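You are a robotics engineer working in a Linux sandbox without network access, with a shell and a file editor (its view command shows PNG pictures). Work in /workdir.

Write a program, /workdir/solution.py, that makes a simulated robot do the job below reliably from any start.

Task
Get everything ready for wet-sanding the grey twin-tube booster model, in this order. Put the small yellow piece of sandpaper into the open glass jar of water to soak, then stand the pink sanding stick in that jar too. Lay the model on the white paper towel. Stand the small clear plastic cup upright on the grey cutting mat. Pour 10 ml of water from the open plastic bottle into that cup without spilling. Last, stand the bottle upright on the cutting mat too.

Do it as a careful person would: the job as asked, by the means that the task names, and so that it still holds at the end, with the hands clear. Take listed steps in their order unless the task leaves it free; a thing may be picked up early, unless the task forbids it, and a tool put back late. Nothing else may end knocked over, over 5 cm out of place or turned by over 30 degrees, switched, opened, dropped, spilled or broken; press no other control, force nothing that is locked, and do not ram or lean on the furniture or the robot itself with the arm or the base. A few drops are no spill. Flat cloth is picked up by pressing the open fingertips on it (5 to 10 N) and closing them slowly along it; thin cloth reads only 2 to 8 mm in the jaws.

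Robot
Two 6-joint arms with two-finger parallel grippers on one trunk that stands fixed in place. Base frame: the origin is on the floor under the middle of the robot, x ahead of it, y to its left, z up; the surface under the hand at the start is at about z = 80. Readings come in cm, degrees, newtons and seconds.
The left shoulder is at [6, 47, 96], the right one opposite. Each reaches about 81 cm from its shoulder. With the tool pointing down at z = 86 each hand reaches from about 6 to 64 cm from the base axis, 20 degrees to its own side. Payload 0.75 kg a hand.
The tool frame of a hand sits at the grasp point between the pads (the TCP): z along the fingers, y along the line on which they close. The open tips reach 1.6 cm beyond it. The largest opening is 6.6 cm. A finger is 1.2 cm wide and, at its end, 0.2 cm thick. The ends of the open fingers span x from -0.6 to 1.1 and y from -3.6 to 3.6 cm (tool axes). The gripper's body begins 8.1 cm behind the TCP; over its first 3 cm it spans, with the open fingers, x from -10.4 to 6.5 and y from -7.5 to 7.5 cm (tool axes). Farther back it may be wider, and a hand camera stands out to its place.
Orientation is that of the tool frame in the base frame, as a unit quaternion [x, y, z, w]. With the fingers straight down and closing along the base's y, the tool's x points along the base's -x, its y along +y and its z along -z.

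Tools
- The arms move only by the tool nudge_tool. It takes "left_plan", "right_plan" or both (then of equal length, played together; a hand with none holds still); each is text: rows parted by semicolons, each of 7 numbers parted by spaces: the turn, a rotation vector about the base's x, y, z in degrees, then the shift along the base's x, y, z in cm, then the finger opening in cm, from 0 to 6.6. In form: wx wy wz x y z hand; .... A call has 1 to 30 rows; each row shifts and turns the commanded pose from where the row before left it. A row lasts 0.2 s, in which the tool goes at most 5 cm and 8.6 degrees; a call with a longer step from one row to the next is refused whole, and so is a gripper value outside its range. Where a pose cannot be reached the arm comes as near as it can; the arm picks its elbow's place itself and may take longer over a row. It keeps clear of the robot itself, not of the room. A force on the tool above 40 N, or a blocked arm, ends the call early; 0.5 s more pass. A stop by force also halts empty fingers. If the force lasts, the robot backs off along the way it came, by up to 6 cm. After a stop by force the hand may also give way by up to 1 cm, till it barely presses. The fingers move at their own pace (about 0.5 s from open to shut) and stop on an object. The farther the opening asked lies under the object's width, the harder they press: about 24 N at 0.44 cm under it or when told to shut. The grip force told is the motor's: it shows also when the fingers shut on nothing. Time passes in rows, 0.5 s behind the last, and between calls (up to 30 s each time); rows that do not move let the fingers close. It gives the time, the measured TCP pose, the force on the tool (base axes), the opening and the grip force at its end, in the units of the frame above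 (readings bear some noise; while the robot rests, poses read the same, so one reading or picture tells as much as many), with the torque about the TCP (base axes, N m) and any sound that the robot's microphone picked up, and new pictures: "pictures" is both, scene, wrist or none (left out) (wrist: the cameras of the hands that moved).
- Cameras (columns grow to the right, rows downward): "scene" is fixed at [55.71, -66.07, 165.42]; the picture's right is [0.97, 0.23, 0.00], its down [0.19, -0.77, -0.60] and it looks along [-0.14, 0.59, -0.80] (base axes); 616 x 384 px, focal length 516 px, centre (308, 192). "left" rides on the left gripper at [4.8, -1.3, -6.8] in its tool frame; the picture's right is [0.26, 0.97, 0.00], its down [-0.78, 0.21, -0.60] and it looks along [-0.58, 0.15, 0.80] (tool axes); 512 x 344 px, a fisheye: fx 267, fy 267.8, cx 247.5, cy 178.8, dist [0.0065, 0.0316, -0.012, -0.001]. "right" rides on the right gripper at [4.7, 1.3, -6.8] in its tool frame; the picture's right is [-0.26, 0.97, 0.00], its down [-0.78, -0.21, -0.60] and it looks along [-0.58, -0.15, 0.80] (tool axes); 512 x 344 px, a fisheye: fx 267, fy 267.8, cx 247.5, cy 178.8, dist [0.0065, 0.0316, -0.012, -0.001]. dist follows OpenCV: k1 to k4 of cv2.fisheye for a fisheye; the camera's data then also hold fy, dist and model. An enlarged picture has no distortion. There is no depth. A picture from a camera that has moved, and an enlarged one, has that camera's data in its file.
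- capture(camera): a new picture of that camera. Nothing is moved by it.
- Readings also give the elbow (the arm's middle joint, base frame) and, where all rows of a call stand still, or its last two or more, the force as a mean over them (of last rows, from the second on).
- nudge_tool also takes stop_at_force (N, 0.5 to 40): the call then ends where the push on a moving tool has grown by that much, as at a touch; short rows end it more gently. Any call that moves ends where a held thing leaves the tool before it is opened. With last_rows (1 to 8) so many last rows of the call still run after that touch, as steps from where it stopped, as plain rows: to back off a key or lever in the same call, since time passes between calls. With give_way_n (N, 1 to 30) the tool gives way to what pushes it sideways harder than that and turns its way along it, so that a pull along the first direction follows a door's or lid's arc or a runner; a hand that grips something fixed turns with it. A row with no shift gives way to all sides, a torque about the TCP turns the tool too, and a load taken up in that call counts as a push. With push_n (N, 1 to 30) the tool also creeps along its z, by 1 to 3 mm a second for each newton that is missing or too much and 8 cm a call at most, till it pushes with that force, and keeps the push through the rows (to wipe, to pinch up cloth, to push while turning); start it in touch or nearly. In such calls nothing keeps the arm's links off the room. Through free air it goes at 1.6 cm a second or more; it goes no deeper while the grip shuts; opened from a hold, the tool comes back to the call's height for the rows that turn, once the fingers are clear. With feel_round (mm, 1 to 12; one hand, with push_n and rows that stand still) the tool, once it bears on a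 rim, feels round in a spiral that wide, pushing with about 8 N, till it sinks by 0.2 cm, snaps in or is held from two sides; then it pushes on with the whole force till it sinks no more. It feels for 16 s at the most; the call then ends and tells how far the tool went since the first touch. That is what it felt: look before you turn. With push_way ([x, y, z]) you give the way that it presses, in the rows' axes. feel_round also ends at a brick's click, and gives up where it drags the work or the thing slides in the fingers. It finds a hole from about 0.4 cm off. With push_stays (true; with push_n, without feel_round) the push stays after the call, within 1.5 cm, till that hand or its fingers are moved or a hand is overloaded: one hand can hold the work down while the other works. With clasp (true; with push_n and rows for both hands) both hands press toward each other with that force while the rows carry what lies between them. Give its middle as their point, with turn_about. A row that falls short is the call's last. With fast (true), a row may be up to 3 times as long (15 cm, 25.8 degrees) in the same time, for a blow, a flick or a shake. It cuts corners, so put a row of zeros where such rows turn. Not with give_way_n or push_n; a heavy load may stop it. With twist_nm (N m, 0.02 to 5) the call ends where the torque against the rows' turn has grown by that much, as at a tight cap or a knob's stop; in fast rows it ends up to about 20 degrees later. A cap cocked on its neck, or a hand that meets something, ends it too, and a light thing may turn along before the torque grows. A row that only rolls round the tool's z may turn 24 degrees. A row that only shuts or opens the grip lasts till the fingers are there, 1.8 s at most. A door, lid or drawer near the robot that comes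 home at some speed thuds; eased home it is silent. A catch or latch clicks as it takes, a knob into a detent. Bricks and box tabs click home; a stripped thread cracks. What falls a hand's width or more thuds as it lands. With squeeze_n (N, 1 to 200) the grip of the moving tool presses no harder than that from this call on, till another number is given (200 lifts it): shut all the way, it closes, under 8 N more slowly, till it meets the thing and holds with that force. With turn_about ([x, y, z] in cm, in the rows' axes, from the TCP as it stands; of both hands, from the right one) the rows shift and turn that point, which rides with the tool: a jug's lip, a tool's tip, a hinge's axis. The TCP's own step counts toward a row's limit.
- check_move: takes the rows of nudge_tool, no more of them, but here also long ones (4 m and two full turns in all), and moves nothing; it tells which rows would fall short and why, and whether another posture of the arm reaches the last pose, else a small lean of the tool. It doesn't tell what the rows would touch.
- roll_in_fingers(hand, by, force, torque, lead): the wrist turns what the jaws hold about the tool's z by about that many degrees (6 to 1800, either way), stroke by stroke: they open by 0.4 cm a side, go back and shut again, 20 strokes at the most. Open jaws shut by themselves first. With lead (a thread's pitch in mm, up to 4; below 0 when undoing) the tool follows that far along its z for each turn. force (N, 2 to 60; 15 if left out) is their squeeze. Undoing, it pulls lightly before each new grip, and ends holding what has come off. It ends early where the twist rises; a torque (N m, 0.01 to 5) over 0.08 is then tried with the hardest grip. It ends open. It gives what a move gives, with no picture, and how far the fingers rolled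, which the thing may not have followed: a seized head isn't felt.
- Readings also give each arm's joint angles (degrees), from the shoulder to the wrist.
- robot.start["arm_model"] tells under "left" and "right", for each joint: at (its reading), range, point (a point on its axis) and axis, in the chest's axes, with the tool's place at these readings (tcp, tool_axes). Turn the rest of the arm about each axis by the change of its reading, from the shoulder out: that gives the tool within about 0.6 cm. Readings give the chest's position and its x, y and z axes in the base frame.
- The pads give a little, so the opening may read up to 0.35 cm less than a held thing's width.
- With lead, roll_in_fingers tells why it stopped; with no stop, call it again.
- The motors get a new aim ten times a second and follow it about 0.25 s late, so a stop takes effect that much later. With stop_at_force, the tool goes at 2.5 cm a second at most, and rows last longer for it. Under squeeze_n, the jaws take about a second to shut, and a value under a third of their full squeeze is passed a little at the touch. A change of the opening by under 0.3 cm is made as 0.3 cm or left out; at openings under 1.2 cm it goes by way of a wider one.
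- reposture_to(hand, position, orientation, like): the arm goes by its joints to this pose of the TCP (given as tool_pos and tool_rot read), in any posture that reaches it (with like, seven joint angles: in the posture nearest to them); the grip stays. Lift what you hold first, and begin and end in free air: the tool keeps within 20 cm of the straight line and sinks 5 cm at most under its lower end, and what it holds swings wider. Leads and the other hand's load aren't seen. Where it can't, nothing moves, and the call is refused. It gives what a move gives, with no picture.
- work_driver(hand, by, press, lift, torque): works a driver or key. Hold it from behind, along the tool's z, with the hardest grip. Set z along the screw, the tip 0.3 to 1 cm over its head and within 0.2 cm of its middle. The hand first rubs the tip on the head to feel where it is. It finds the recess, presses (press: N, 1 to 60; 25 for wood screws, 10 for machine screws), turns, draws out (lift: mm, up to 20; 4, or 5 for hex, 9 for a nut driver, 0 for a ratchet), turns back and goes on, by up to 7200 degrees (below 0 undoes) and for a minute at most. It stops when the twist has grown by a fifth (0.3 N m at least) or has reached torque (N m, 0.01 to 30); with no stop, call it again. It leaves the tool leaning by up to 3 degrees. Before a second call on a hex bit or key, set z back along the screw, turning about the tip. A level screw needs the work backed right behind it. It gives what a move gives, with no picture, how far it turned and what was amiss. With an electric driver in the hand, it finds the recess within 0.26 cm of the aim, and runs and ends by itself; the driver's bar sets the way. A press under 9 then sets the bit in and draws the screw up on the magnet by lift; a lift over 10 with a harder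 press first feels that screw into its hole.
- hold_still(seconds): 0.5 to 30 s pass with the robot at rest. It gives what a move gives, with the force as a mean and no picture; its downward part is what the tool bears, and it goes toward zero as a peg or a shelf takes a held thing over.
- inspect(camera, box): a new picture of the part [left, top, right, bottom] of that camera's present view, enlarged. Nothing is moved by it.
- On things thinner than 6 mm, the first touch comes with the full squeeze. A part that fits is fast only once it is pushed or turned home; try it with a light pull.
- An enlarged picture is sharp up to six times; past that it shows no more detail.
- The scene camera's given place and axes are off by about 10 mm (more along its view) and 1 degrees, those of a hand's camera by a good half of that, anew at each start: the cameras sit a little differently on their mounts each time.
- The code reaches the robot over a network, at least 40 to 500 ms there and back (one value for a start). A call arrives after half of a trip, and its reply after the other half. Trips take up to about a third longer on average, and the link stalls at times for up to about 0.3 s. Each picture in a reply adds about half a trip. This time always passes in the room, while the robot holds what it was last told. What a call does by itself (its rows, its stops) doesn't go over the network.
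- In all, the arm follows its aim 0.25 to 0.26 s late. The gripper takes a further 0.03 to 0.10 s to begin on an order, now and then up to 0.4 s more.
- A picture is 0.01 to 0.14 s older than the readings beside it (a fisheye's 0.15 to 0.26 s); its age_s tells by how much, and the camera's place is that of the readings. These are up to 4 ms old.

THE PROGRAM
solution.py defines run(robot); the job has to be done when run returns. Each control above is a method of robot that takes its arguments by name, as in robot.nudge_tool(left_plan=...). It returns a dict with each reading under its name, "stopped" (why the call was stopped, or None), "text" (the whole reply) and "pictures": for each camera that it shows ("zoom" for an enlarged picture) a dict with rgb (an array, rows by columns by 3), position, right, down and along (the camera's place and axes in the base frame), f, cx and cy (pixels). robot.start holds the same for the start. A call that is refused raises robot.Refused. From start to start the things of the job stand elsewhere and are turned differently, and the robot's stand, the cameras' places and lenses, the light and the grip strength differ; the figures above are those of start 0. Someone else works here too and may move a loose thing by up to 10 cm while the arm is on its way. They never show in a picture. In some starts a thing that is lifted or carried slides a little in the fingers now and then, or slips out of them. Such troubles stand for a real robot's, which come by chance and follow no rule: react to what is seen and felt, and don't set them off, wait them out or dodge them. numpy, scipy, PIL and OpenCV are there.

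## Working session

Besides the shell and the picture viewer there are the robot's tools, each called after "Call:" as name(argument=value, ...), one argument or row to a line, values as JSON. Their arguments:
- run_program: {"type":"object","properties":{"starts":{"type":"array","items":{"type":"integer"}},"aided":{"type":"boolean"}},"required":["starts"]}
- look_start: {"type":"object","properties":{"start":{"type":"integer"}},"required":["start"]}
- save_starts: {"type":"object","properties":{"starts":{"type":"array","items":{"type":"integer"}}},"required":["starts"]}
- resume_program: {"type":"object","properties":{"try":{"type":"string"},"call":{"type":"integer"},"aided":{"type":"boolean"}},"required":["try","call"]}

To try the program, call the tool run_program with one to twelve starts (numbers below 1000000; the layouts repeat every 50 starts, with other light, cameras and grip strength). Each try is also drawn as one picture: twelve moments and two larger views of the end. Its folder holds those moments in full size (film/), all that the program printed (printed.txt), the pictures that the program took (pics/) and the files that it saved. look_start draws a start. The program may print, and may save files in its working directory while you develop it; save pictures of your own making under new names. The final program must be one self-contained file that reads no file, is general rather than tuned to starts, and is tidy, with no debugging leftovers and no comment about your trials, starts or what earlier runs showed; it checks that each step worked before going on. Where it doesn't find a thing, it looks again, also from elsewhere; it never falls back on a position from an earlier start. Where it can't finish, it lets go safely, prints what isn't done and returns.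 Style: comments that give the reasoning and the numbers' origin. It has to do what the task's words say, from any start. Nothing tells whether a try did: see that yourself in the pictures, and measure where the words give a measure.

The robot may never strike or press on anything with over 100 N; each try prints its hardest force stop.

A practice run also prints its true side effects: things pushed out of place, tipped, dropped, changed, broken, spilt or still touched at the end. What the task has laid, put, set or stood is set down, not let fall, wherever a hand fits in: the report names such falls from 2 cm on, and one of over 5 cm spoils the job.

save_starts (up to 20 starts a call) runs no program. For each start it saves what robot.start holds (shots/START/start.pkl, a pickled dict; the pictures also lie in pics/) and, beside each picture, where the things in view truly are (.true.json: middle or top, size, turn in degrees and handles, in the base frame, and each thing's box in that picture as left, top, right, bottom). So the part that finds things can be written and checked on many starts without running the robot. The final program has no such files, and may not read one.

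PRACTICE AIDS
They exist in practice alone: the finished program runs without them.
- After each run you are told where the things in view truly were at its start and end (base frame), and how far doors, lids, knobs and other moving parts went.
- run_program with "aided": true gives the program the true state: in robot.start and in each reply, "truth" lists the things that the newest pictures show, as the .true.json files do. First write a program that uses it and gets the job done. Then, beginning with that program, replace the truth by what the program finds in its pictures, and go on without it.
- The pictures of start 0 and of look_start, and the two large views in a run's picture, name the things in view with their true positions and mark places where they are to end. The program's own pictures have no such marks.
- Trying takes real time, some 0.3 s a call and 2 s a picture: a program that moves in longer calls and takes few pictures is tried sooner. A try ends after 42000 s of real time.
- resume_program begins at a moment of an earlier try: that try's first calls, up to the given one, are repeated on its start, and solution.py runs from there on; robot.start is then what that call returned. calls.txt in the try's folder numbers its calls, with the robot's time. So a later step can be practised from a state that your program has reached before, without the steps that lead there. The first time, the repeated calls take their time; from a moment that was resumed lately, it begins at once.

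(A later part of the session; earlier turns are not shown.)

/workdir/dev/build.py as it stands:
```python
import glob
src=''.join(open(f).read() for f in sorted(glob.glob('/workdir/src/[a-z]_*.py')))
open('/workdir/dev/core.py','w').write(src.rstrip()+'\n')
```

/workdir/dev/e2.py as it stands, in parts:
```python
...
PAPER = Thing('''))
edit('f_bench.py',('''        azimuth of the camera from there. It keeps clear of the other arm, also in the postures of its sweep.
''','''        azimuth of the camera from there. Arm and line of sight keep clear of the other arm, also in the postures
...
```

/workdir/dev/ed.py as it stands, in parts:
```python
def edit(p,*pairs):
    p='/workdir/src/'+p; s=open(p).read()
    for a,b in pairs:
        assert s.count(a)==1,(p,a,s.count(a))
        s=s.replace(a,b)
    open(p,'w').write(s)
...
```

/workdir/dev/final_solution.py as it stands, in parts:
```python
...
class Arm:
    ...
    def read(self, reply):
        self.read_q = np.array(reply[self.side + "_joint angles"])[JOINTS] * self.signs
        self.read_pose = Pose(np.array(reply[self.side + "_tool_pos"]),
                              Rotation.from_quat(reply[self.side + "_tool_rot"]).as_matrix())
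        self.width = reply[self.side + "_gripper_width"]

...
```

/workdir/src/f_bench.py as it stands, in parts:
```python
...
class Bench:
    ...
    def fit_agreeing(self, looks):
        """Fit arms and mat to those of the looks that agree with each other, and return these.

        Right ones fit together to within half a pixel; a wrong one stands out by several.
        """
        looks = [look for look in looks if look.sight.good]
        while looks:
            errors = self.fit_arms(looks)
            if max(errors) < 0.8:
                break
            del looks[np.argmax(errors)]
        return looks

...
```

```bash
cd /workdir/dev; export OMP_NUM_THREADS=1; python3 - <<'EOF'
from ed import edit
edit('f_bench.py',("Right ones fit together to within half a pixel; a wrong one stands out by several.","Right ones fit together to within half a pixel; a wrong one stands out by two or more."),("max(errors) < 0.8","max(errors) < 1"))
EOF
python3 build.py; python3 audit.py 047 2>&1 | cut -c1-220 | tail -30; cat odd.sh; (timeout 500 python3 mc.py "range(0,18)" > a.txt 2>&1 & timeout 500 python3 mc.py "range(18,35)" > b.txt 2>&1; wait); wc -l a.txt b.txt; sh odd.sh a.txt b.txt | cut -c1-220 | head -30
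```

```text
047_210 OK ins 2 poured 9.3 ml
047_250 OK ins 2 poured 9.8 ml
047_253 OK ins 2 trying again, as the right arm was stopped: stopped in row 5 (right ha| the model is 1.7 cm from where it was taken to be| poured 10.0 ml
047_257 OK ins 2 the bottle has moved in the fingers| trying again, as the bottle has slid too far down in the fingers| poured 10.6 ml| the bottle has moved in the fingers
047_265 OK ins 2 poured 10.1 ml
047_266 OK ins 2 poured 10.3 ml
047_268 OK ins 2 poured 9.7 ml
047_270 OK ins 2 poured 10.3 ml
047_275 OK ins 2 the sanding stick has moved in the fingers| poured 9.5 ml
047_277 OK ins 2 poured 10.8 ml
047_283 OK ins 2 the sanding stick has moved in the fingers| poured 10.0 ml
cat "$@" | grep -v "^[0-9]* ok [0-9]*s \[[^]]*\] m. c. b.  *\((moved[^)]*)\)* *$"; cat "$@" | wc -l
  18 a.txt
  17 b.txt
  35 total
22 ok 11s [ 72. -20.] mr cr br {'stick/ottle carry:1912': 0.1, 'stick/ottle let_go:1930': 0.1}  
26 ok 14s [ 72. -20.] mr cr cr br   
35
```

```bash
cd /workdir/dev; sed -n 1,95p ../src/a_head.py; cat ../src/h_look.py; cat final.py
```

```text
"""Get the bench ready for wet-sanding the booster model.

Units are cm, degrees and seconds, in the robot's base frame.
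"""
import itertools
from dataclasses import dataclass, replace
from functools import partial

import cv2
import numpy as np
from scipy.ndimage import map_coordinates
from scipy.optimize import least_squares
from scipy.spatial import cKDTree
from scipy.spatial.transform import Rotation


def note(tag, **data):
    pass


TRIES = 4  # how often anything is tried before it is given up


class Trouble(Exception):
    """A step did not work out; the message says what was seen or felt."""


class Blocked(Trouble):
    """There is no room or reach to go on as planned."""


# ---------------------------------------------------------------- geometry

X, Y, UP = np.eye(3)
DOWNWARD = np.diag([-1.0, 1.0, -1.0])  # tool axes with the fingers straight down
TABLE = 80.0                           # given height of the bench
MAT_TOP = TABLE + 0.2


def turn(vector):
    """Rotation matrix (or stack of them) from a rotation vector in degrees."""
    return Rotation.from_rotvec(np.asarray(vector, float), degrees=True).as_matrix()


def turn_vector(matrix):
    return Rotation.from_matrix(matrix).as_rotvec(degrees=True)


def spin(axis, angle):
    """Rotation about coordinate axis 0, 1 or 2; the angle may be an array."""
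    a = np.radians(angle)
    i, j = (axis + 1) % 3, (axis + 2) % 3
    matrix = np.zeros(np.shape(a) + (3, 3))
    matrix[..., axis, axis] = 1
    matrix[..., i, i] = matrix[..., j, j] = np.cos(a)
    matrix[..., j, i] = np.sin(a)
    matrix[..., i, j] = -np.sin(a)
    return matrix


def heading(angle):
    """Level unit vector with that azimuth."""
    return spin(2, angle)[..., 0]


def azimuth(vector):
    return np.degrees(np.arctan2(vector[..., 1], vector[..., 0]))


def wrap(angle, period=360):
    return (angle + period / 2) % period - period / 2


def norm(vector):
    return np.linalg.norm(vector, axis=-1)


def unit(vector):
    return vector / (norm(vector)[..., None] + 1e-12)


def at_height(point, z):
    return np.array([point[0], point[1], z], float)


def leaning(toward, lean, roll=0.0):
    """Tool axes with the fingers leaning from the vertical toward an azimuth."""
    return spin(2, toward) @ spin(1, -np.asarray(lean, float)) @ DOWNWARD @ spin(2, roll)


def circle(radius, z, count=48):
    return heading(np.arange(count) * 360 / count) * radius + UP * z


def combinations(*choices):
# ---------------------------------------------------------------- looking

WORK_AREA = ((21, 76), (-56, 34))  # x and y of the bench within the hands' reach
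TILES = list(itertools.product((34, 58), (-40, -17, 6, 24)))  # middles of overlapping close-ups that cover it
# Where the hands look down for what the scene camera does not show. The second sweep fills the first one's gaps.
SWEEPS = ([(44, 10), (38, -34), (36, -10), (58, -12)], [(30, 18), (56, 14), (28, 2), (28, -22), (48, -22), (56, -40)])
UNSEEN = Thing("things not yet seen", (200, 200, BOTTLE.height), pose=flat_pose(0, 0, TABLE))
DISPLACED = 12.0  # someone may move a thing by 10 cm


def around(thing, reach):
    return [(middle - reach, middle + reach) for middle in thing.pose.p[:2]]


class Lookout:
    """Keeps bench.things in line with what the cameras show."""

    def __init__(self, bench):
        self.bench, self.things = bench, bench.things

    def floor(self, x, y):
        local = (np.stack(np.broadcast_arrays(x, y, MAT_TOP), -1) - self.bench.mat.p) @ self.bench.mat.R
        return np.where((np.abs(local[..., :2]) < MAT_HALF).all(-1), MAT_TOP, TABLE)

    def place(self, x, y, yaw):
        return flat_pose(x, y, self.floor(x, y), yaw)

    def views(self, point, radius):
        """Close-ups from where the cameras are. A hand camera's aim is good to 0.6 degrees, so only near ones count."""
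        return self.bench.close_ups(point, radius,
                                    [SCENE] + [arm for arm in self.bench.arms if norm(arm.pose.p - point) < 35])

    def from_above(self, point, radius, slant=10):
        """A close-up by the nearest free hand's camera, which is brought over a point for it; none if it cannot be."""
        arm = min(self.bench.arms, key=lambda arm: (arm.held is not None, norm(point - arm.shoulder)))
        if not self.bench.other(arm).held:
            self.bench.park(self.bench.other(arm))
        wanted = point + np.vstack([circle(share * radius, 0, 8) for share in (0, 0.35, 0.7)])
        posture = self.bench.viewpoint(arm, wanted, slant)
        if posture is None or self.bench.route(arm, arm.q, posture, HIGH - 3) is None:
            return []
        arm.opening = WIDE_OPEN
        self.bench.travel(arm, posture)
        arm.rest()
        return self.bench.close_ups(point, radius, [arm])

    def search(self, kind, views, area, ruled_out=()):
        """The thing where these views show it best in an area (x and y ranges), and the evidence for it."""
        gap = 0.7 if kind.size[0] > 20 else 0.5
        yaws = np.arange(-90, 90, 2 * gap * kind.turning) if kind.turning else np.zeros(1)
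        yaws += azimuth(kind.pose.R[:, 0]) if kind.pose else 0  # its two ends look alike, so keep them as they were
        tried = combinations(*(np.arange(low, high, 2 * gap if kind.turning else gap) for low, high in area), yaws).T
        for point in ruled_out:
            tried = tried[norm(tried[:, :2] - point[:2]) > 3]
        # The water in one vessel must not be taken for another's.
        vessels = [thing for name, thing in self.things.items() if thing.profile and name != kind.name]
        views = [(view if kind.name == BOTTLE.name else without_blue(view)).without(vessels) for view in views]
        best, sure = fit_outline(views, kind.outline, self.place, tried, (1, 1, kind.turning), (gap, 0.25, 0.12), 5)
        return kind.at(self.place(*best)), sure

    def refine(self, thing, views, gaps=(0.25, 0.12)):
        """The same within a centimetre of where it is taken to be."""
        start = (*thing.pose.p[:2], azimuth(thing.pose.R[:, 0]))
        best, sure = fit_outline(views, thing.outline, self.place, start, (1, 1, thing.turning), gaps)
        return thing.at(self.place(*best)), sure

    def track(self, kind, views, trim=True):
        """Follow a thing that was moved, or else trim its place; whether these views show it is returned."""
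        thing = self.things[kind.name]
        views = [view for view in views if thing.sight(view)[2] < -0.3]  # a grazing look does not tell the distance
        stayed, for_stayed = self.refine(thing, views)
        moved, for_moved = self.search(thing, views, around(thing, DISPLACED))
        note("track", name=kind.name, views=views, thing=thing, stayed=(stayed, for_stayed), moved=(moved, for_moved))
        if for_moved > 1.2 * max(thing.sure, for_stayed):
            print(f"the {kind.name} is {norm(moved.pose.p - thing.pose.p):.1f} cm from where it was taken to be")
            self.things[kind.name] = moved
            return True
        if for_stayed > 0.85 * thing.sure:
            self.things[kind.name] = stayed if trim else thing
            return True
        # Half hidden or in glare it shows less, but still more than any other place does.
        return for_stayed > max(0.55 * thing.sure, 0.9 * for_moved)

    def glance(self, point, kind=None, arm=None):
        """Look round a point from where the cameras are, for the tall things and for this one.

        The camera of the arm that is to handle it moves with the fingers, so it has the last word, except on
        the distance along its line of sight.
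        """
        views = self.views(point, 17)
        for tall in (BOTTLE, JAR):
            if tall.name in self.things and tall is not kind:
                self.track(tall, views, trim=False)
        seen = kind is not None and self.track(kind, views)
        if kind and arm:
            thing = self.things[kind.name]
            own = self.bench.close_ups(thing.middle, norm(thing.size) / 2 + 1.5, [arm])
            close, for_close = self.refine(thing, own, (0.25, 0.12, 0.07))
            note("own", name=kind.name, views=own, thing=thing, stayed=(close, for_close))
            if for_close > 0.85 * thing.sure:
                sight = thing.sight(own[0])
                self.things[kind.name] = close.at(close.pose.shifted(
                    (thing.pose.p - close.pose.p) @ sight * at_height(sight, 0)))
                return True
        return seen

    def discover(self, kind, views, area):
        """Whether these views show a thing. The likeliest places get a closer look, unless one is beyond doubt."""
        ruled_out = []
        for _ in range(3):
            found, sure = self.search(kind, views, area, ruled_out)
            note("survey", name=kind.name, views=views, moved=(found, sure))
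            if sure < 0.6 * kind.sure:
                break
            if sure < 1.3 * kind.sure:
                closer = self.from_above(found.middle, norm(kind.size) / 2 + 3)
                found, sure = self.search(found, views + closer, around(found, 5))
                note("closer", name=kind.name, views=closer, moved=(found, sure))
            if sure > 1.2 * kind.sure:
                self.things[kind.name] = found
                return True
            ruled_out.append(found.pose.p)
        return False

    def survey(self, kinds):
        """Find things anywhere in reach. Meanwhile the hands stay above the tallest."""
        self.bench.park_both()
        self.things[UNSEEN.name] = UNSEEN
        views = self.bench.close_ups(at_height(np.mean(WORK_AREA, 1), TABLE), 45, [SCENE])
        for tile in TILES:
            views += self.bench.close_ups(at_height(tile, TABLE + 3), 18, [SCENE])
        try:
            for sweep in ([], *SWEEPS):
                for spot in sweep:
                    views += self.from_above(at_height(spot, TABLE + 3), 17)
                kinds = [kind for kind in kinds if not self.discover(kind, views, WORK_AREA)]
                if not kinds:
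                    return
        finally:
            del self.things[UNSEEN.name]
        raise Trouble("not to be seen: " + ", ".join(kind.name for kind in kinds))

    def find(self, kind):
        """Look for a thing from above where it was last, from the side, and failing that everywhere."""
        thing, views = self.things[kind.name], []
        for slant in (10, 35):
            views += self.from_above(thing.middle, 17, slant) + self.bench.close_ups(thing.middle, 17, [SCENE])
            if self.track(kind, views):
                return
        self.survey([thing])

    def confirm(self, kind):
        self.bench.park_both()
        if not self.glance(self.things[kind.name].middle, kind):
            self.find(kind)

    def gauge(self, arm):
        """See how the held thing sits now: it may slide along its length and swing between the pads.

        The bottle's ring does not tell a swing about the pads from a slip along the fingers. A swing about its
        foot lies halfway between the two. The stick's sides fit many poses about as well, so its hold is only
        given up for one that fits far better.
        """
        held, tool = arm.held, arm.pose
        length, pivot = held.pose.R[:, np.argmax(held.size)], held.pose.p * bool(held.profile)

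        def shifted(slide, swing):
            return Pose(pivot, spin(1, swing)) @ held.pose.shifted(np.multiply.outer(slide, length) - pivot)

        views = self.views((tool @ held.pose).place(held.outline[0].points).mean(0), 9 if held.profile else 13)
        fit = partial(fit_outline, views, held.outline, lambda *numbers: tool @ shifted(*numbers), steps=(1, 5))
        stayed, for_stayed = fit((0, 0), gaps=(0.12, 0.12))
        moved, for_moved = fit(combinations(np.arange(-7, 7.1, 0.5), np.arange(-28, 29, 2)).T,
                               gaps=(0.4, 0.25, 0.12), peaks=2)
        note("gauge", name=held.name, views=views, thing=held.at(tool @ held.pose), best=moved, near=stayed,
             stayed=(held.at(tool @ shifted(*stayed)), for_stayed), moved=(held.at(tool @ shifted(*moved)), for_moved))
        if for_moved > max(held.sure, 1.2 * for_stayed):
            print(f"the {held.name} has moved in the fingers")
            arm.held = held.at(shifted(*moved))
        elif held.profile and for_stayed > held.sure:
            arm.held = held.at(shifted(*stayed))

    def paper_in_jar(self):
        """Where the paper shows in the jar, from the jar's foot (None if it does not), and whether it has sunk."""
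        for slant in (0, 20):
            for view in self.from_above(self.things[JAR.name].middle, 7, slant):
                self.track(JAR, [view] + self.bench.close_ups(self.things[JAR.name].middle, 17, [SCENE]))
                jar = self.things[JAR.name]
                spots, sunk = paper_in_water(view, jar)
                note("paper", views=[view], thing=jar, spots=spots, sunk=sunk)
                if len(spots) > 50:  # two square centimetres: about what it shows when it stands on edge
                    return spots - jar.pose.p, sunk
        return None, False

    def stick_in_jar(self):
        """The stick as it leans on the jar's rim; None if it is not seen so. Only a look from above can tell.

        Its foot slips to the far wall, about 4 cm across. On the floor it then leans by 30 degrees, on the paper by
        up to 40.
        """
        jar = self.things[JAR.name]

        def place(toward, lean, across):
            lean = np.clip(lean, 24, 42)
            inside, axes = np.clip(across, 3.3, 4.2) / np.sin(np.radians(lean)), spin(2, toward) @ spin(1, 90 + lean)
            rim = Pose(jar.pose.p + 2.35 * heading(toward) + jar.height * UP, axes)
            return rim @ flat_pose(inside - STICK.size[0] / 2, 0, -STICK.height)

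        for slant in (10, 25):
            middle = jar.pose.p + jar.height * UP
            views = self.from_above(middle, 11, slant) + self.bench.close_ups(middle, 11, [SCENE])
            tried = combinations(range(0, 360, 6), range(30, 43, 4), (3.5, 4)).T
            best, sure = fit_outline(views, STICK.outline, place, tried, (9, 4, 0.5), (0.4, 0.25, 0.12), 2)
            note("stick", views=views, moved=(STICK.at(place(*best[:, None])[0]), sure), best=best)
            if sure > 0.9 * STICK.sure:
                return STICK.at(place(*best))
        return None


"""src -> final_solution.py without the dev notes; lists names that look unused"""
import ast,glob,re,collections
src='\n\n'.join(open(f).read().strip('\n')+'\n' for f in sorted(glob.glob('/workdir/src/*.py')))
tree=ast.parse(src); drop=set()
for n in ast.walk(tree):
    if isinstance(n,ast.Expr) and isinstance(n.value,ast.Call) and getattr(n.value.func,'id','')=='note' or isinstance(n,ast.FunctionDef) and n.name=='note':
        drop|=set(range(n.lineno,n.end_lineno+1))
out='\n'.join(l for i,l in enumerate(src.split('\n'),1) if i not in drop)
out=re.sub(r'\n{4,}','\n\n\n',out).rstrip('\n')+'\n'
out=out.replace('import Rotation\n\n\nTRIES','import Rotation\n\nTRIES')
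open('final_solution.py','w').write(out); tree=ast.parse(out)
loads=collections.Counter([n.id for n in ast.walk(tree) if isinstance(n,ast.Name) and isinstance(n.ctx,ast.Load)]+[n.attr for n in ast.walk(tree) if isinstance(n,ast.Attribute) and isinstance(n.ctx,ast.Load)])
for n in ast.walk(tree):
    if isinstance(n,(ast.FunctionDef,ast.ClassDef)) and not loads[n.name] and not n.name.startswith('__') and n.name!='run': print('unused def',n.name)
    if isinstance(n,ast.Attribute) and isinstance(n.ctx,ast.Store) and not loads[n.attr]: print('unused attr',n.attr)
    if isinstance(n,ast.alias) and not loads[n.asname or n.name]: print('unused import',n.name)
    if isinstance(n,ast.FunctionDef):
        used={m.id for m in ast.walk(n) if isinstance(m,ast.Name) and isinstance(m.ctx,ast.Load)}
        for m in ast.walk(n):
            name=m.id if isinstance(m,ast.Name) and isinstance(m.ctx,ast.Store) else m.arg if isinstance(m,ast.arg) else None
            if name and name not in used and name not in('_','self'): print('unused local',n.name,name)
for n in tree.body:
    if isinstance(n,ast.Assign):
        for m in ast.walk(n):
            if isinstance(m,ast.Name) and isinstance(m.ctx,ast.Store) and not loads[m.id]: print('unused global',m.id)
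print(len(out.split('\n')),'lines; long:',[i for i,l in enumerate(out.split('\n'),1) if len(l)>120])
```

```bash
cd /workdir/dev; export OMP_NUM_THREADS=1; python3 build.py; python3 final.py; cp final_solution.py ../solution.py; wc ../solution.py; python3 -c "import ast;ast.parse(open('/workdir/solution.py').read())"; ls /workdir/runs | tail -15
```

```text
2092 lines; long: []
  2091  12749 104150 ../solution.py
046_start228
046_start231
046_start234
047_start210
047_start250
047_start253
047_start257
047_start265
047_start266
047_start268
047_start270
047_start273
047_start275
047_start277
047_start283
```

Call:
run_program(
  starts=[35,36,37,38],
  aided=false,
)

```text
start 35: the program ran to its end; ended at 677 s after 385 calls; force stops 0; side effects: none; picture: runs/049_start35/film.png
truly, at the start (base frame, cm): curled sandpaper middle [33.5, -16.5, 80.2], its own corners [[33.5, -13.6, 80.0], [30.8, -17.6, 80.0], [33.6, -19.4, 80.0], [36.2, -15.4, 80.0]], 100% lying open; rinse jar middle [43.0, -7.0, 83.7], turned 117.0 degrees; fine sanding stick middle [26.9, 1.8, 80.4], turned 66.0 degrees; twin booster model middle [60.3, -10.4, 81.8], turned -126.0 degrees; paper towel middle [41.0, -37.0, 80.0], its own corners [[32.4, -23.6, 80.3], [34.1, -51.4, 80.1], [49.6, -50.5, 80.0], [47.9, -22.6, 80.3]], 100% lying open; water cup middle [37.0, 10.1, 81.9], turned -137.0 degrees; cutting mat top [67.5, -9.0, 80.2], turned -90.0 degrees; water bottle middle [39.9, 22.7, 88.1], turned 144.0 degrees; unpainted model wing middle [55.0, 22.5, 80.2], turned -95.0 degrees; stirring stick middle [51.5, 32.0, 80.1], turned -87.0 degrees; black clamp handle middle [62.5, 15.5, 80.7], turned to -0.0 degrees (shut 0.0, open 40.0); spring clamp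 middle [63.7, 16.7, 80.6], turned -52.0 degrees; coarse sanding stick middle [57.5, 37.0, 80.4], turned -93.0 degrees; primed model wing middle [66.5, 29.0, 80.2], turned -82.0 degrees
truly, at the end (base frame, cm): curled sandpaper middle [43.1, -6.8, 80.8], its own corners [[41.2, -8.8, 80.4], [45.6, -7.1, 80.5], [45.2, -5.6, 80.7], [40.7, -5.7, 80.4]], 78% lying open; rinse jar middle [43.0, -7.0, 83.7], turned 118.0 degrees; fine sanding stick middle [43.2, -8.9, 87.7], turned -83.0 degrees; twin booster model middle [41.4, -36.7, 81.7], turned -85.0 degrees; paper towel middle [41.1, -37.0, 80.0], its own corners [[32.4, -23.6, 80.4], [34.4, -51.5, 80.1], [49.8, -50.4, 80.0], [47.8, -22.6, 80.3]], 100% lying open; water cup middle [53.7, 4.5, 82.1], turned -173.0 degrees; cutting mat top [67.5, -9.0, 80.2], turned -90.0 degrees; water bottle middle [62.2, 2.5, 88.3], turned -150.0 degrees
truly, parts that move: black clamp handle turns from 0 (shut) to 40 (open) degrees: -0 at the start, -0 to -0 on the way, -0 at the end; shaker jar holder turns from -50 (shut) to 50 (open) degrees: 0 at the start, 0 to 0 on the way, 0 at the end; shaker switch turns from -13 (shut) to 13 (open) degrees: -13 at the start, -13 to -13 on the way, -13 at the end
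done: sandpaper into the jar
done: sanding stick into the jar
done: model onto the towel
done: cup onto the mat
poured 10.0 ml
done: 10 ml into the cup, bottle onto the mat

start 36: the program ran to its end; ended at 583 s after 372 calls; force stops 0; side effects: none; picture: runs/049_start36/film.png
truly, at the start (base frame, cm): curled sandpaper middle [38.5, -21.5, 80.2], its own corners [[38.5, -18.6, 80.0], [35.8, -22.6, 80.0], [38.6, -24.4, 80.0], [41.2, -20.4, 80.0]], 100% lying open; rinse jar middle [42.3, -14.5, 83.7], turned 153.0 degrees; fine sanding stick middle [32.6, -11.7, 80.4], turned 99.0 degrees; twin booster model middle [65.3, -15.3, 81.8], turned -126.0 degrees; paper towel middle [46.0, -42.0, 80.0], its own corners [[37.4, -28.5, 80.3], [39.1, -56.4, 80.1], [54.6, -55.5, 80.0], [52.9, -27.6, 80.3]], 100% lying open; water cup middle [39.1, -4.1, 81.9], turned -112.0 degrees; cutting mat top [72.5, -14.0, 80.2], turned -90.0 degrees; water bottle middle [49.0, 17.4, 88.1], turned -107.0 degrees; unpainted model wing middle [60.0, 17.5, 80.2], turned -95.0 degrees
truly, at the end (base frame, cm): rinse jar middle [42.3, -14.5, 83.7], turned 153.0 degrees; fine sanding stick middle [43.2, -15.9, 87.3], turned 122.0 degrees; twin booster model middle [46.3, -41.7, 81.7], turned -85.0 degrees; paper towel middle [46.1, -42.0, 80.0], its own corners [[37.4, -28.6, 80.4], [39.2, -56.5, 80.1], [54.7, -55.5, 80.0], [52.9, -27.6, 80.3]], 100% lying open; water cup middle [59.2, -6.7, 82.1], turned -76.0 degrees; cutting mat top [72.5, -14.0, 80.2], turned -90.0 degrees; water bottle middle [64.0, -1.3, 88.3], turned 153.0 degrees
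truly, parts that move: black clamp handle turns from 0 (shut) to 40 (open) degrees: -0 at the start, -0 to -0 on the way, -0 at the end; shaker jar holder turns from -50 (shut) to 50 (open) degrees: 0 at the start, 0 to 0 on the way, 0 at the end; shaker switch turns from -13 (shut) to 13 (open) degrees: -13 at the start, -13 to -13 on the way, -13 at the end; booth fan switch turns from -13 (shut) to 13 (open) degrees: -13 at the start, -13 to -13 on the way, -13 at the end
done: sandpaper into the jar
done: sanding stick into the jar
done: model onto the towel
done: cup onto the mat
poured 10.3 ml
the bottle is 1.6 cm from where it was taken to be
done: 10 ml into the cup, bottle onto the mat

start 37: the program ran to its end; ended at 359 s after 179 calls; force stops 0; side effects: none; picture: runs/049_start37/film.png
truly, at the start (base frame, cm): curled sandpaper middle [33.5, 3.5, 80.2], its own corners [[33.5, 6.4, 80.0], [30.8, 2.4, 80.0], [33.6, 0.6, 80.0], [36.2, 4.6, 80.0]], 100% lying open; rinse jar middle [43.7, 6.0, 83.7], turned -158.0 degrees; fine sanding stick middle [23.9, 5.1, 80.4], turned 108.0 degrees; twin booster model middle [60.3, 9.6, 81.8], turned -126.0 degrees; paper towel middle [41.0, -17.0, 80.0], its own corners [[32.4, -3.6, 80.3], [34.1, -31.4, 80.1], [49.6, -30.5, 80.0], [47.9, -2.6, 80.3]], 100% lying open; water cup middle [37.2, 18.3, 81.9], turned 29.0 degrees; cutting mat top [67.5, 11.0, 80.2], turned -90.0 degrees; water bottle middle [28.5, 29.7, 88.1], turned 72.0 degrees; display base middle [58.0, -27.5, 81.0], turned -90.0 degrees
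truly, at the end (base frame, cm): curled sandpaper middle [43.8, 6.0, 81.2], its own corners [[43.1, 3.4, 80.7], [46.3, 6.7, 81.5], [45.0, 8.2, 81.2], [41.1, 5.7, 80.4]], 88% lying open; rinse jar middle [43.7, 5.9, 83.7], turned -159.0 degrees; fine sanding stick middle [43.9, 4.4, 87.0], turned 100.0 degrees; twin booster model middle [60.3, 9.6, 81.8], turned -126.0 degrees; paper towel middle [41.0, -17.0, 80.0], its own corners [[32.4, -3.6, 80.3], [34.1, -31.4, 80.1], [49.6, -30.5, 80.0], [47.9, -2.6, 80.3]], 100% lying open; water cup middle [37.2, 18.3, 81.9], turned 29.0 degrees; cutting mat top [67.5, 11.0, 80.2], turned -90.0 degrees; water bottle middle [28.5, 29.7, 88.1], turned 72.0 degrees
truly, parts that move: black clamp handle turns from 0 (shut) to 40 (open) degrees: -0 at the start, -0 to -0 on the way, -0 at the end; booth fan switch turns from -13 (shut) to 13 (open) degrees: -13 at the start, -13 to -13 on the way, -13 at the end
done: sandpaper into the jar
done: sanding stick into the jar
trying again, as no hand can get at the model
trying again, as no hand can get at the model
trying again, as no hand can get at the model
trying again, as no hand can get at the model
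giving up, as 4 tries with the model failed
not done: model onto the towel; cup onto the mat; 10 ml into the cup, bottle onto the mat

start 38: the program ran to its end; ended at 474 s after 362 calls; force stops 0; side effects: none; picture: runs/049_start38/film.png
truly, at the start (base frame, cm): curled sandpaper middle [33.5, -16.5, 80.2], its own corners [[33.5, -13.6, 80.0], [30.8, -17.6, 80.0], [33.6, -19.4, 80.0], [36.2, -15.4, 80.0]], 100% lying open; rinse jar middle [41.3, -12.2, 83.7], turned -163.0 degrees; fine sanding stick middle [24.3, 4.3, 80.4], turned -45.0 degrees; twin booster model middle [60.3, -10.3, 81.8], turned -126.0 degrees; paper towel middle [41.0, -37.0, 80.0], its own corners [[32.4, -23.5, 80.3], [34.1, -51.4, 80.1], [49.6, -50.5, 80.0], [47.9, -22.6, 80.3]], 100% lying open; water cup middle [34.3, -0.3, 81.9], turned 150.0 degrees; cutting mat top [67.5, -9.0, 80.2], turned -90.0 degrees; water bottle middle [38.5, 13.6, 88.1], turned -118.0 degrees; display base middle [58.0, -47.5, 81.0], turned -90.0 degrees; unpainted model wing middle [55.0, 22.5, 80.2], turned -95.0 degrees; cutting mat middle [67.2, -14.9, 80.1], turned -90.0 degrees; stirring stick middle [51.5, 32.0, 80.1], turned -87.0 degrees; black clamp handle middle [62.5, 15.5, 80.7], turned to -0.0 degrees (shut 0.0, open 40.0); spring clamp middle [63.7, 16.7, 80.6], turned -52.0 degrees
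truly, at the end (base frame, cm): curled sandpaper middle [41.4, -12.3, 81.4], its own corners [[39.7, -14.3, 82.3], [43.8, -12.4, 81.3], [43.3, -11.0, 80.7], [38.9, -12.0, 80.4]], 65% lying open; rinse jar middle [41.3, -12.2, 83.7], turned -163.0 degrees; fine sanding stick middle [42.6, -13.2, 87.2], turned -39.0 degrees; twin booster model middle [41.0, -36.7, 81.7], turned -87.0 degrees; paper towel middle [41.0, -37.0, 80.0], its own corners [[32.4, -23.6, 80.4], [34.1, -51.4, 80.1], [49.6, -50.5, 80.0], [47.9, -22.6, 80.3]], 100% lying open; water cup middle [53.5, 2.5, 82.1], turned 109.0 degrees; cutting mat top [67.5, -9.0, 80.2], turned -90.0 degrees; water bottle middle [61.7, 2.6, 88.3], turned -46.0 degrees
truly, parts that move: black clamp handle turns from 0 (shut) to 40 (open) degrees: -0 at the start, -0 to -0 on the way, -0 at the end; shaker jar holder turns from -50 (shut) to 50 (open) degrees: 0 at the start, 0 to 0 on the way, 0 at the end; shaker switch turns from -13 (shut) to 13 (open) degrees: -13 at the start, -13 to -13 on the way, -13 at the end
done: sandpaper into the jar
done: sanding stick into the jar
done: model onto the towel
done: cup onto the mat
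poured 9.5 ml
done: 10 ml into the cup, bottle onto the mat
```

```bash
cd /workdir; ls runs/049_start37 runs/049_start37/pics | head -80; cat runs/049_start37/printed.txt
```

```text
runs/049_start37:
calls.txt
film
film.png
pics
printed.txt
solution.py

runs/049_start37/pics:
000_left.json
000_left.png
000_right.json
000_right.png
000_scene.json
000_scene.png
008_left.json
008_left.png
010_left.json
010_left.png
013_left.json
013_left.png
016_left.json
016_left.png
018_left.json
018_left.png
021_left.json
021_left.png
026_right.json
026_right.png
028_right.json
028_right.png
031_right.json
031_right.png
034_right.json
034_right.png
036_right.json
036_right.png
039_right.json
039_right.png
042_scene.json
042_scene.png
043_zoom.json
043_zoom.png
044_zoom.json
044_zoom.png
045_zoom.json
045_zoom.png
046_zoom.json
046_zoom.png
047_zoom.json
047_zoom.png
048_zoom.json
048_zoom.png
049_zoom.json
049_zoom.png
050_zoom.json
050_zoom.png
051_zoom.json
051_zoom.png
055_zoom.json
055_zoom.png
059_zoom.json
059_zoom.png
060_zoom.json
060_zoom.png
061_zoom.json
061_zoom.png
064_zoom.json
064_zoom.png
066_zoom.json
066_zoom.png
067_zoom.json
067_zoom.png
070_zoom.json
070_zoom.png
071_zoom.json
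071_zoom.png
072_zoom.json
072_zoom.png
096_zoom.json
done: sandpaper into the jar
done: sanding stick into the jar
trying again, as no hand can get at the model
trying again, as no hand can get at the model
trying again, as no hand can get at the model
trying again, as no hand can get at the model
giving up, as 4 tries with the model failed
not done: model onto the towel; cup onto the mat; 10 ml into the cup, bottle onto the mat
```

View /workdir/runs/049_start37/film.png

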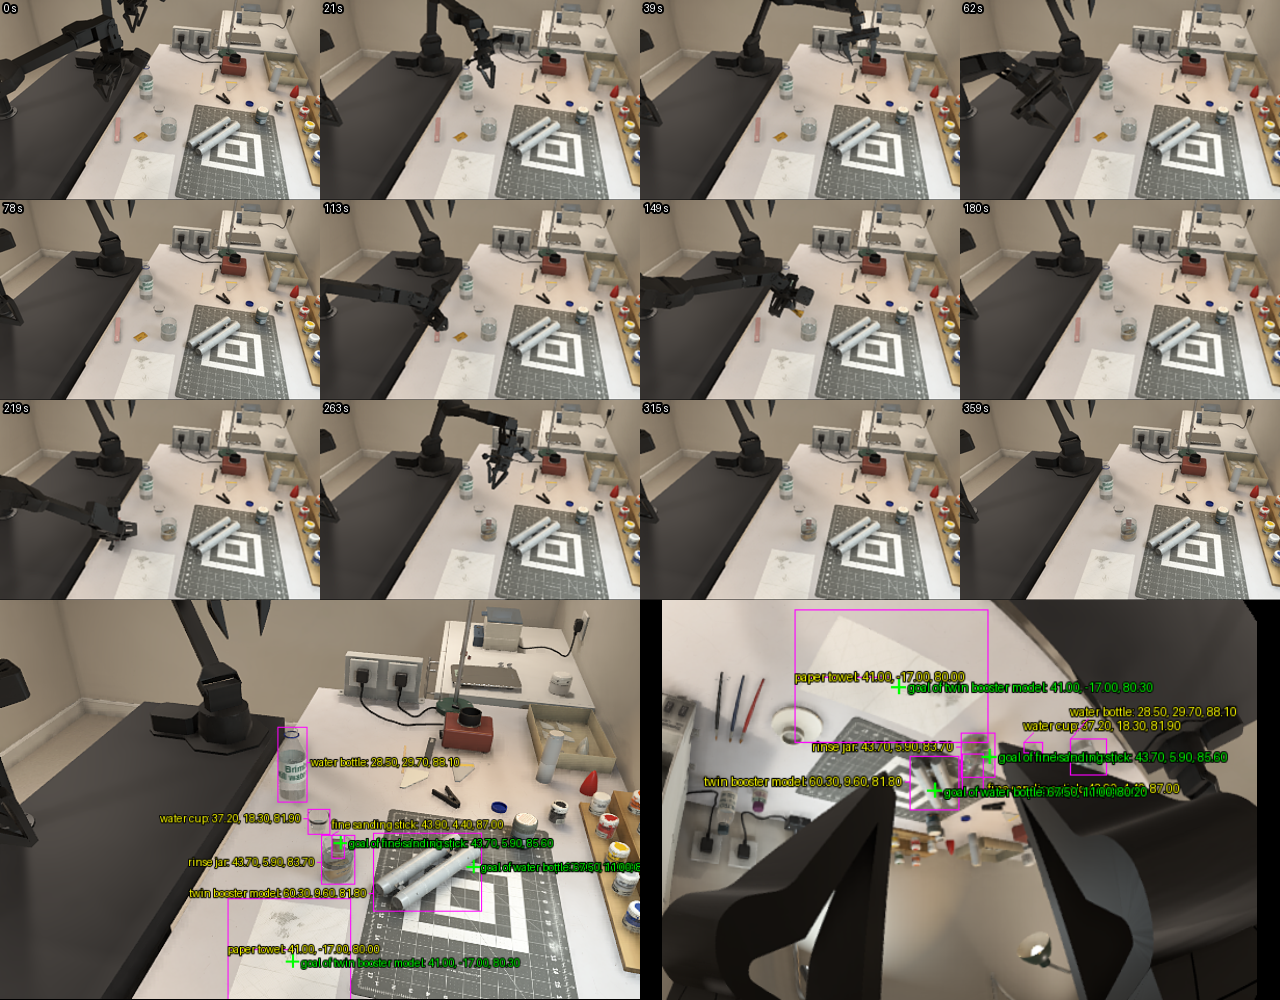

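```bash
cd /workdir; cat src/g_plan.py
```

```text
# ---------------------------------------------------------------- planning

LOOK_BACK = 10.0  # from this far before a grasp the hand camera sees the thing clear of the fingers
LIFT = 4.0        # things are carried low, in case they slip
TIGHT = -0.25     # a plan that is worth less than this has hardly any room or reach to spare
LIP_ABOVE = 2.0   # over the cup's rim in pouring; the ring hangs 0.4 cm lower, and a dip takes off 0.9 more


def tips_at(point, axes):
    """Tool poses whose lowest fingertip corner (the tips span x from 0 to 0.8) is at the point."""
    corner = np.zeros(axes.shape[:-1]) + [0, 0, TIP]
    corner[..., 0] = np.clip(0.4 - 4 * axes[..., 2, 0], 0, 0.8)
    return Pose(point - (axes @ corner[..., None])[..., 0], axes)


@dataclass
class Grasps:
    """Ways to take a thing: tool poses in its frame, each with a cost, and how the fingers are set."""
    poses: Pose
    cost: np.ndarray
    opening: float
    width: tuple      # what the fingers may read when they hold it
    squeeze: float


def lengthwise_grasps(offsets, height, least_lean):
    """Across a long thing, that far behind its middle, the fingers leaning toward the other end."""
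    end, offset, lean, roll = combinations((0, 180), offsets, range(least_lean, 41, 5), (0, 180))
    poses = tips_at(-offset[:, None] * heading(end) + height * UP, leaning(end, lean, roll))
    return poses, (40 - lean) / 60 + (max(offsets) - offset) / 8


def paper_grasps():
    # Pinched across its curl it folds lengthwise. Taken by one end, at a lean, it can enter the jar
    # end first: flat, its 5.8 cm diagonal would not pass the 5 cm mouth.
    return Grasps(*lengthwise_grasps([1.4], 0.0, 5), 2.6, (0.06, 0.9), 24)


def stick_grasps():
    # Taken near one end at a lean, so that the hand is above the jar and not level when it stands upright.
    return Grasps(*lengthwise_grasps([2.8, 4.6], 0.12, 0), 3.6, (1.4, 2.15), 12)


def model_grasps():
    # Both tubes are wider than the hand, so one finger goes into the 1.4 cm gap between them;
    # with the tips 0.8 cm below the tubes' axes it is 0.6 cm thick there.
    # If it lies far off, the hand takes it nearer one end or comes a little from the side.
    side, end, lean, roll, offset, aside = combinations((-1, 1), (0, 180), range(0, 51, 10), (0, 180), (0, 3), (0, 15))
    axes = spin(0, -side * aside) @ leaning(end, lean, roll)
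    grip = np.outer(side, Y) * TUBE_OFFSET + UP * TUBE_HEIGHT - offset[:, None] * heading(end)
    return Grasps(Pose(grip - axes @ [0.4, 0, TIP - 0.8], axes), lean / 150 + offset / 5 + aside / 20,
                  3.85, (2.5, 3.4), 15)


def cup_grasps():
    # By the rim, so that it hangs level; it weighs 0.2 N with its water and is thin.
    toward, lean, roll = combinations(range(0, 360, 15), range(0, 61, 10), (0, 180))
    axes = leaning(toward, lean, roll)
    return Grasps(Pose(UP * (CUP.height - 0.3) - axes @ [0.35, 0, 0.1], axes), lean / 150, 6.4, (3.3, 4.9), 4)


def bottle_grasps():
    # From the side, low on the label and so near the water's weight, with the camera under the hand.
    toward, lean, height = combinations(range(0, 360, 10), (65, 72, 78, 84), (7.0, 8.2))
    axes = leaning(toward, lean)
    return Grasps(Pose(np.outer(height, UP) - axes @ [0.35, 0, -0.3], axes), (90 - lean) / 150 + (height - 7) / 12,
                  WIDE_OPEN, (4.9, 6.45), 18)


def same_wrist(q, other):
    """Whether the hand can go from one posture to the other with only a turn about the vertical."""
    return (np.abs(q - other)[..., [3, 5]] < 150).all(-1)


def pouring(cup, hold, toward, aside, tilt):
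    """The bottle's pose when tilted toward an azimuth, from which the fingers point that far aside.

    Its lip is as low over the cup as its foot allows.
    """
    angle, tilted = np.radians(tilt), spin(2, toward) @ spin(1, tilt)
    foot = BOTTLE.height * np.cos(angle) + (BOTTLE.size[0] / 2 - LIP[0]) * np.sin(angle)
    height = np.maximum(foot + np.interp(tilt, (0, 20, 50, 70), (4.3, 2.5, 2.5, 1.7)), CUP.height + LIP_ABOVE)
    back = np.interp(tilt, (0, 40), (7.0, 0.7))  # the stream leaves the lip forward
    # Unless the fingers point square across, a dip swings the lip sideways while it lowers it by 0.6 cm.
    across = 0.6 / np.tan(np.radians(aside))
    lip = (cup.pose.p + np.multiply.outer(height, UP) - np.asarray(back)[..., None] * heading(toward)
           + np.asarray(across)[..., None] * heading(toward + 90))
    return Pose(lip - tilted @ LIP, tilted @ spin(2, aside - azimuth(hold.R[:, 2])))


class Planner:
    """Chooses grasps and goals. A hold is the tool's pose in the frame of the thing that it holds.

    Each goal comes with its worth: about 1 with room and reach to spare, below IMPOSSIBLE if there is none.
    """

    def __init__(self, bench):
        self.bench, self.things = bench, bench.things
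        self.paper_spots = np.zeros((0, 3))  # where the paper lies in the jar, from the jar's foot
        self.paper_sunk = True
        self.vacant = []                     # places on the bare bench from which things were taken
        self.dead_ends = []                  # arms and tool poses of grasps that led nowhere

    def pick_comfort(self, arm, thing, grasps):
        return self.bench.comfort(arm, [((thing.pose @ grasps.poses).backed(back), grasps.opening, None,
                                         [thing.name, BENCH]) for back in (0, 3, 6, LOOK_BACK)])

    def choose(self, thing, grasps, goal):
        """Worth, arm and hold that are best both for picking up and for goal(arm, hold, posture) afterwards."""
        options = []
        for arm in self.bench.arms:
            comfort, poses = self.pick_comfort(arm, thing, grasps), thing.pose @ grasps.poses
            for tried in (pose for who, pose in self.dead_ends if who is arm):
                comfort[(norm(poses.p - tried.p) < 2) & (norm(turn_vector(poses.R @ tried.R.T)) < 18)] = 0
            options += [(comfort[k] - grasps.cost[k], k, arm) for k in np.flatnonzero(comfort > 0)]
        best = (IMPOSSIBLE, None, None)
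        for rank, (worth, k, arm) in enumerate(sorted(options, key=lambda option: -option[0])):
            if worth <= best[0] or (rank > 40 and best[0] > TIGHT):
                break
            hold = grasps.poses[k]
            worth = min(worth, goal(arm, hold, arm.solve(thing.pose @ hold))[1] - grasps.cost[k])
            if worth > best[0]:
                best = (worth, arm, hold)
        return best

    def place_comfort(self, arm, kind, hold, goals, opening, wrist, handled=()):
        """Comfort of setting a thing down at goals, brought level from a posture, and of drawing the hand back."""
        poses, handled = goals @ hold, [kind.name, BENCH, *handled]
        load = kind.at(hold.inverse()).points
        return same_wrist(arm.solve(poses), wrist) * self.bench.comfort(arm, [
            (poses, opening, load, handled), (poses.shifted(LIFT * UP), opening, load, handled),
            (poses.backed(6), opening, None, handled)])

    def paper_goal(self, arm, hold, _):
        """The paper's pose when its free end hangs steeply into the jar, the fingers in the middle of the mouth."""
        toward, lean, roll = combinations(range(0, 360, 15), range(0, 31, 5), (0, 180))
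        # This deep the fingers, once opened, keep 0.5 cm from the rim. If they strike it, water splashes out.
        poses = (Pose(self.things[JAR.name].pose.p + JAR.height * UP, leaning(toward, lean, roll))
                 @ flat_pose(-0.3, 0, np.interp(lean, (0, 30), (2.0, 1.0)) - TIP))
        comfort = self.bench.comfort(arm, [(poses.shifted(up * UP), 2.5, None, [JAR.name, PAPER.name])
                                           for up in (0, 4, 9)])
        goals = poses @ hold.inverse()
        # The fingers leant toward the free end when they took it.
        slope = np.degrees(np.arcsin(-goals.R[:, 2, 0] * np.sign(hold.R[0, 2])))
        k, worth = best_option(comfort * (slope > 15), np.maximum(55 - slope, 0) / 40 + lean / 150)
        return goals[k], worth

    def stick_goal(self, arm, hold, _):
        """The stick's pose leaning in the jar, a little steeper than it comes to rest there (33 degrees)."""
        jar, lower = self.things[JAR.name], -np.sign(hold.p[0])
        toward, lean = combinations(range(0, 360, 10), (-24, 24))
        axes = spin(2, toward) @ spin(1, 90 + lean) @ spin(2, 90 - 90 * lower)
        aside = heading(toward) * np.sign(lean)[:, None]
        foot = jar.pose.p - 1.5 * aside + (JAR_FLOOR + 0.2) * UP
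        goals = Pose(foot - axes @ [lower * STICK.size[0] / 2, 0, STICK.height / 2], axes)
        poses = goals @ hold
        comfort = self.bench.comfort(arm, [(stage, 3.6, None, [STICK.name]) for stage in (
            poses, poses.backed(6), poses.shifted(1.5 * aside + 11 * UP))])
        # Its top should stay out of the way of the hands that come for the other things.
        # Its foot is better off beside the paper than on it, unless that has yet to be pushed under.
        top = jar.pose.p + 5.5 * aside
        crowding = sum(np.maximum(1 - norm((top - self.things[kind.name].pose.p)[:, :2]) / 18, 0)
                       for kind in (CUP, BOTTLE, MODEL))
        on_paper = (norm((self.paper_spots + 1.5 * aside[:, None])[..., :2]) < 1).sum(1) / 80
        on_paper = on_paper if self.paper_sunk else 1 - on_paper
        k, worth = best_option(comfort, crowding / 2 + on_paper / 2 + (1 + poses.R[:, 2, 2]) / 4)
        return goals[k], worth

    def model_goal(self, arm, hold, wrist):
        end, askew = combinations((0, 180), (-10, 0, 10))
        goals = self.things[TOWEL.name].pose @ flat_pose(0, 0, 0.1, end + askew)
        k, worth = best_option(self.place_comfort(arm, MODEL, hold, goals, 3.9, wrist, [TOWEL.name]),
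                               np.abs(askew) / 50)
        return goals[k], worth

    def mat_spots(self):
        """Places for a vessel on the mat, and what each costs: well inside its edges is best."""
        inside = combinations(np.arange(3.3, 16, 1.6), np.arange(4.8, 24, 1.6)).T
        corner = np.sign((self.bench.left.shoulder - self.bench.mat.p) @ self.bench.mat.R)[:2]
        spots = self.bench.mat.place(np.c_[(MAT_HALF - inside) * corner, np.zeros(len(inside))])
        return spots, 0.25 * (inside < (4, 6)).sum(1)

    def vessel_goal(self, kind, spots, costs, arm, hold, wrist):
        """The best of these spots, and the vessel's turn there."""
        spot, aside = combinations(range(len(spots)), range(-60, 61, 10))
        spots, costs = spots[spot.astype(int)], costs[spot.astype(int)]
        goals = Pose(spots, spin(2, azimuth(spots - arm.shoulder) + aside - azimuth(hold.R[:, 2])))
        k, worth = best_option(self.place_comfort(arm, kind, hold, goals, WIDE_OPEN, wrist), costs)
        return goals[k], worth

    def cup_goal(self):
        """The goal function for the cup. Both arms must reach it there, one to pour and one to watch."""
        spots, costs = self.mat_spots()
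        strains = []
        for arm in self.bench.arms:
            # Beyond 66 cm from the shoulder the ways to tilt the bottle run out, beyond 74 cm the views from above.
            far, other_far = (norm((spots - one.shoulder)[:, :2]) for one in (arm, self.bench.other(arm)))
            ways = (self.pick_comfort(arm, self.things[BOTTLE.name], bottle_grasps()) > 0.5).sum()
            strains.append((np.maximum(far - 66, 0) + np.maximum(other_far - 74, 0)) / 4 + far / 100
                           + 0.8 * max(1 - ways / 40, 0))
        costs = costs + np.min(strains, 0)
        best = np.argsort(costs)[:24]
        return partial(self.vessel_goal, CUP, spots[best], costs[best] - costs.min())

    def bottle_goal(self, arm, hold, wrist):
        spots, costs = self.mat_spots()
        gap = self.things[CUP.name].distance(spots)
        best = np.argsort(np.where(gap > 4.8, norm(spots - arm.shoulder) + gap, np.inf))[:12]
        return self.vessel_goal(BOTTLE, spots[best], costs[best], arm, hold, wrist)

    def relay_goal(self, thing, grasps, goal):
        """The goal function for a vessel that no hand can well take to its goal at once: of the places that other
        things have left free, the best one to go on from.
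        """
        costs = []
        for spot in self.vacant:
            self.things[thing.name] = thing.at(flat_pose(*spot))
            costs.append(1 - self.choose(self.things[thing.name], grasps, goal)[0])
        self.things[thing.name] = thing
        return partial(self.vessel_goal, thing, np.array(self.vacant), np.array(costs))

    def pour_goal(self, arm, hold, wrist):
        """The azimuth toward which to tilt the bottle, and how far aside from that the fingers point."""
        # Tilted mostly sideways the bottle lies on a finger and cannot swing between the pads,
        # and the hand's roll alone can dose the water.
        toward, aside = combinations(range(0, 360, 10), (-90, -75, -60, -45, 45, 60, 75, 90))
        load, stages = BOTTLE.at(hold.inverse()).points, []
        for tilt in (0, 20, 40, 60, 75, 85, 96):
            poses = pouring(self.things[CUP.name], hold, toward, aside, tilt) @ hold
            stages += [(poses, WIDE_OPEN, None, [BOTTLE.name]),
                       (poses, WIDE_OPEN, load, [BOTTLE.name, CUP.name, BENCH])]
        comfort = self.bench.comfort(arm, stages) * same_wrist(arm.solve(stages[0][0]), wrist)
        # The other hand sees best into the cup if the bottle is tilted toward it.
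        away = np.abs(wrap(toward - azimuth(self.bench.other(arm).shoulder - self.things[CUP.name].pose.p))) / 180
        k, worth = best_option(np.minimum(comfort, 1 - 0.65 * away), (90 - np.abs(aside)) / 150)
        return (toward[k], aside[k]), worth

    def pour_and_stand(self, arm, hold, wrist):
        goal, worth = self.bottle_goal(arm, hold, wrist)
        if worth > IMPOSSIBLE:
            worth = min(worth + 0.3, self.pour_goal(arm, hold, wrist)[1])
        return goal, worth
```

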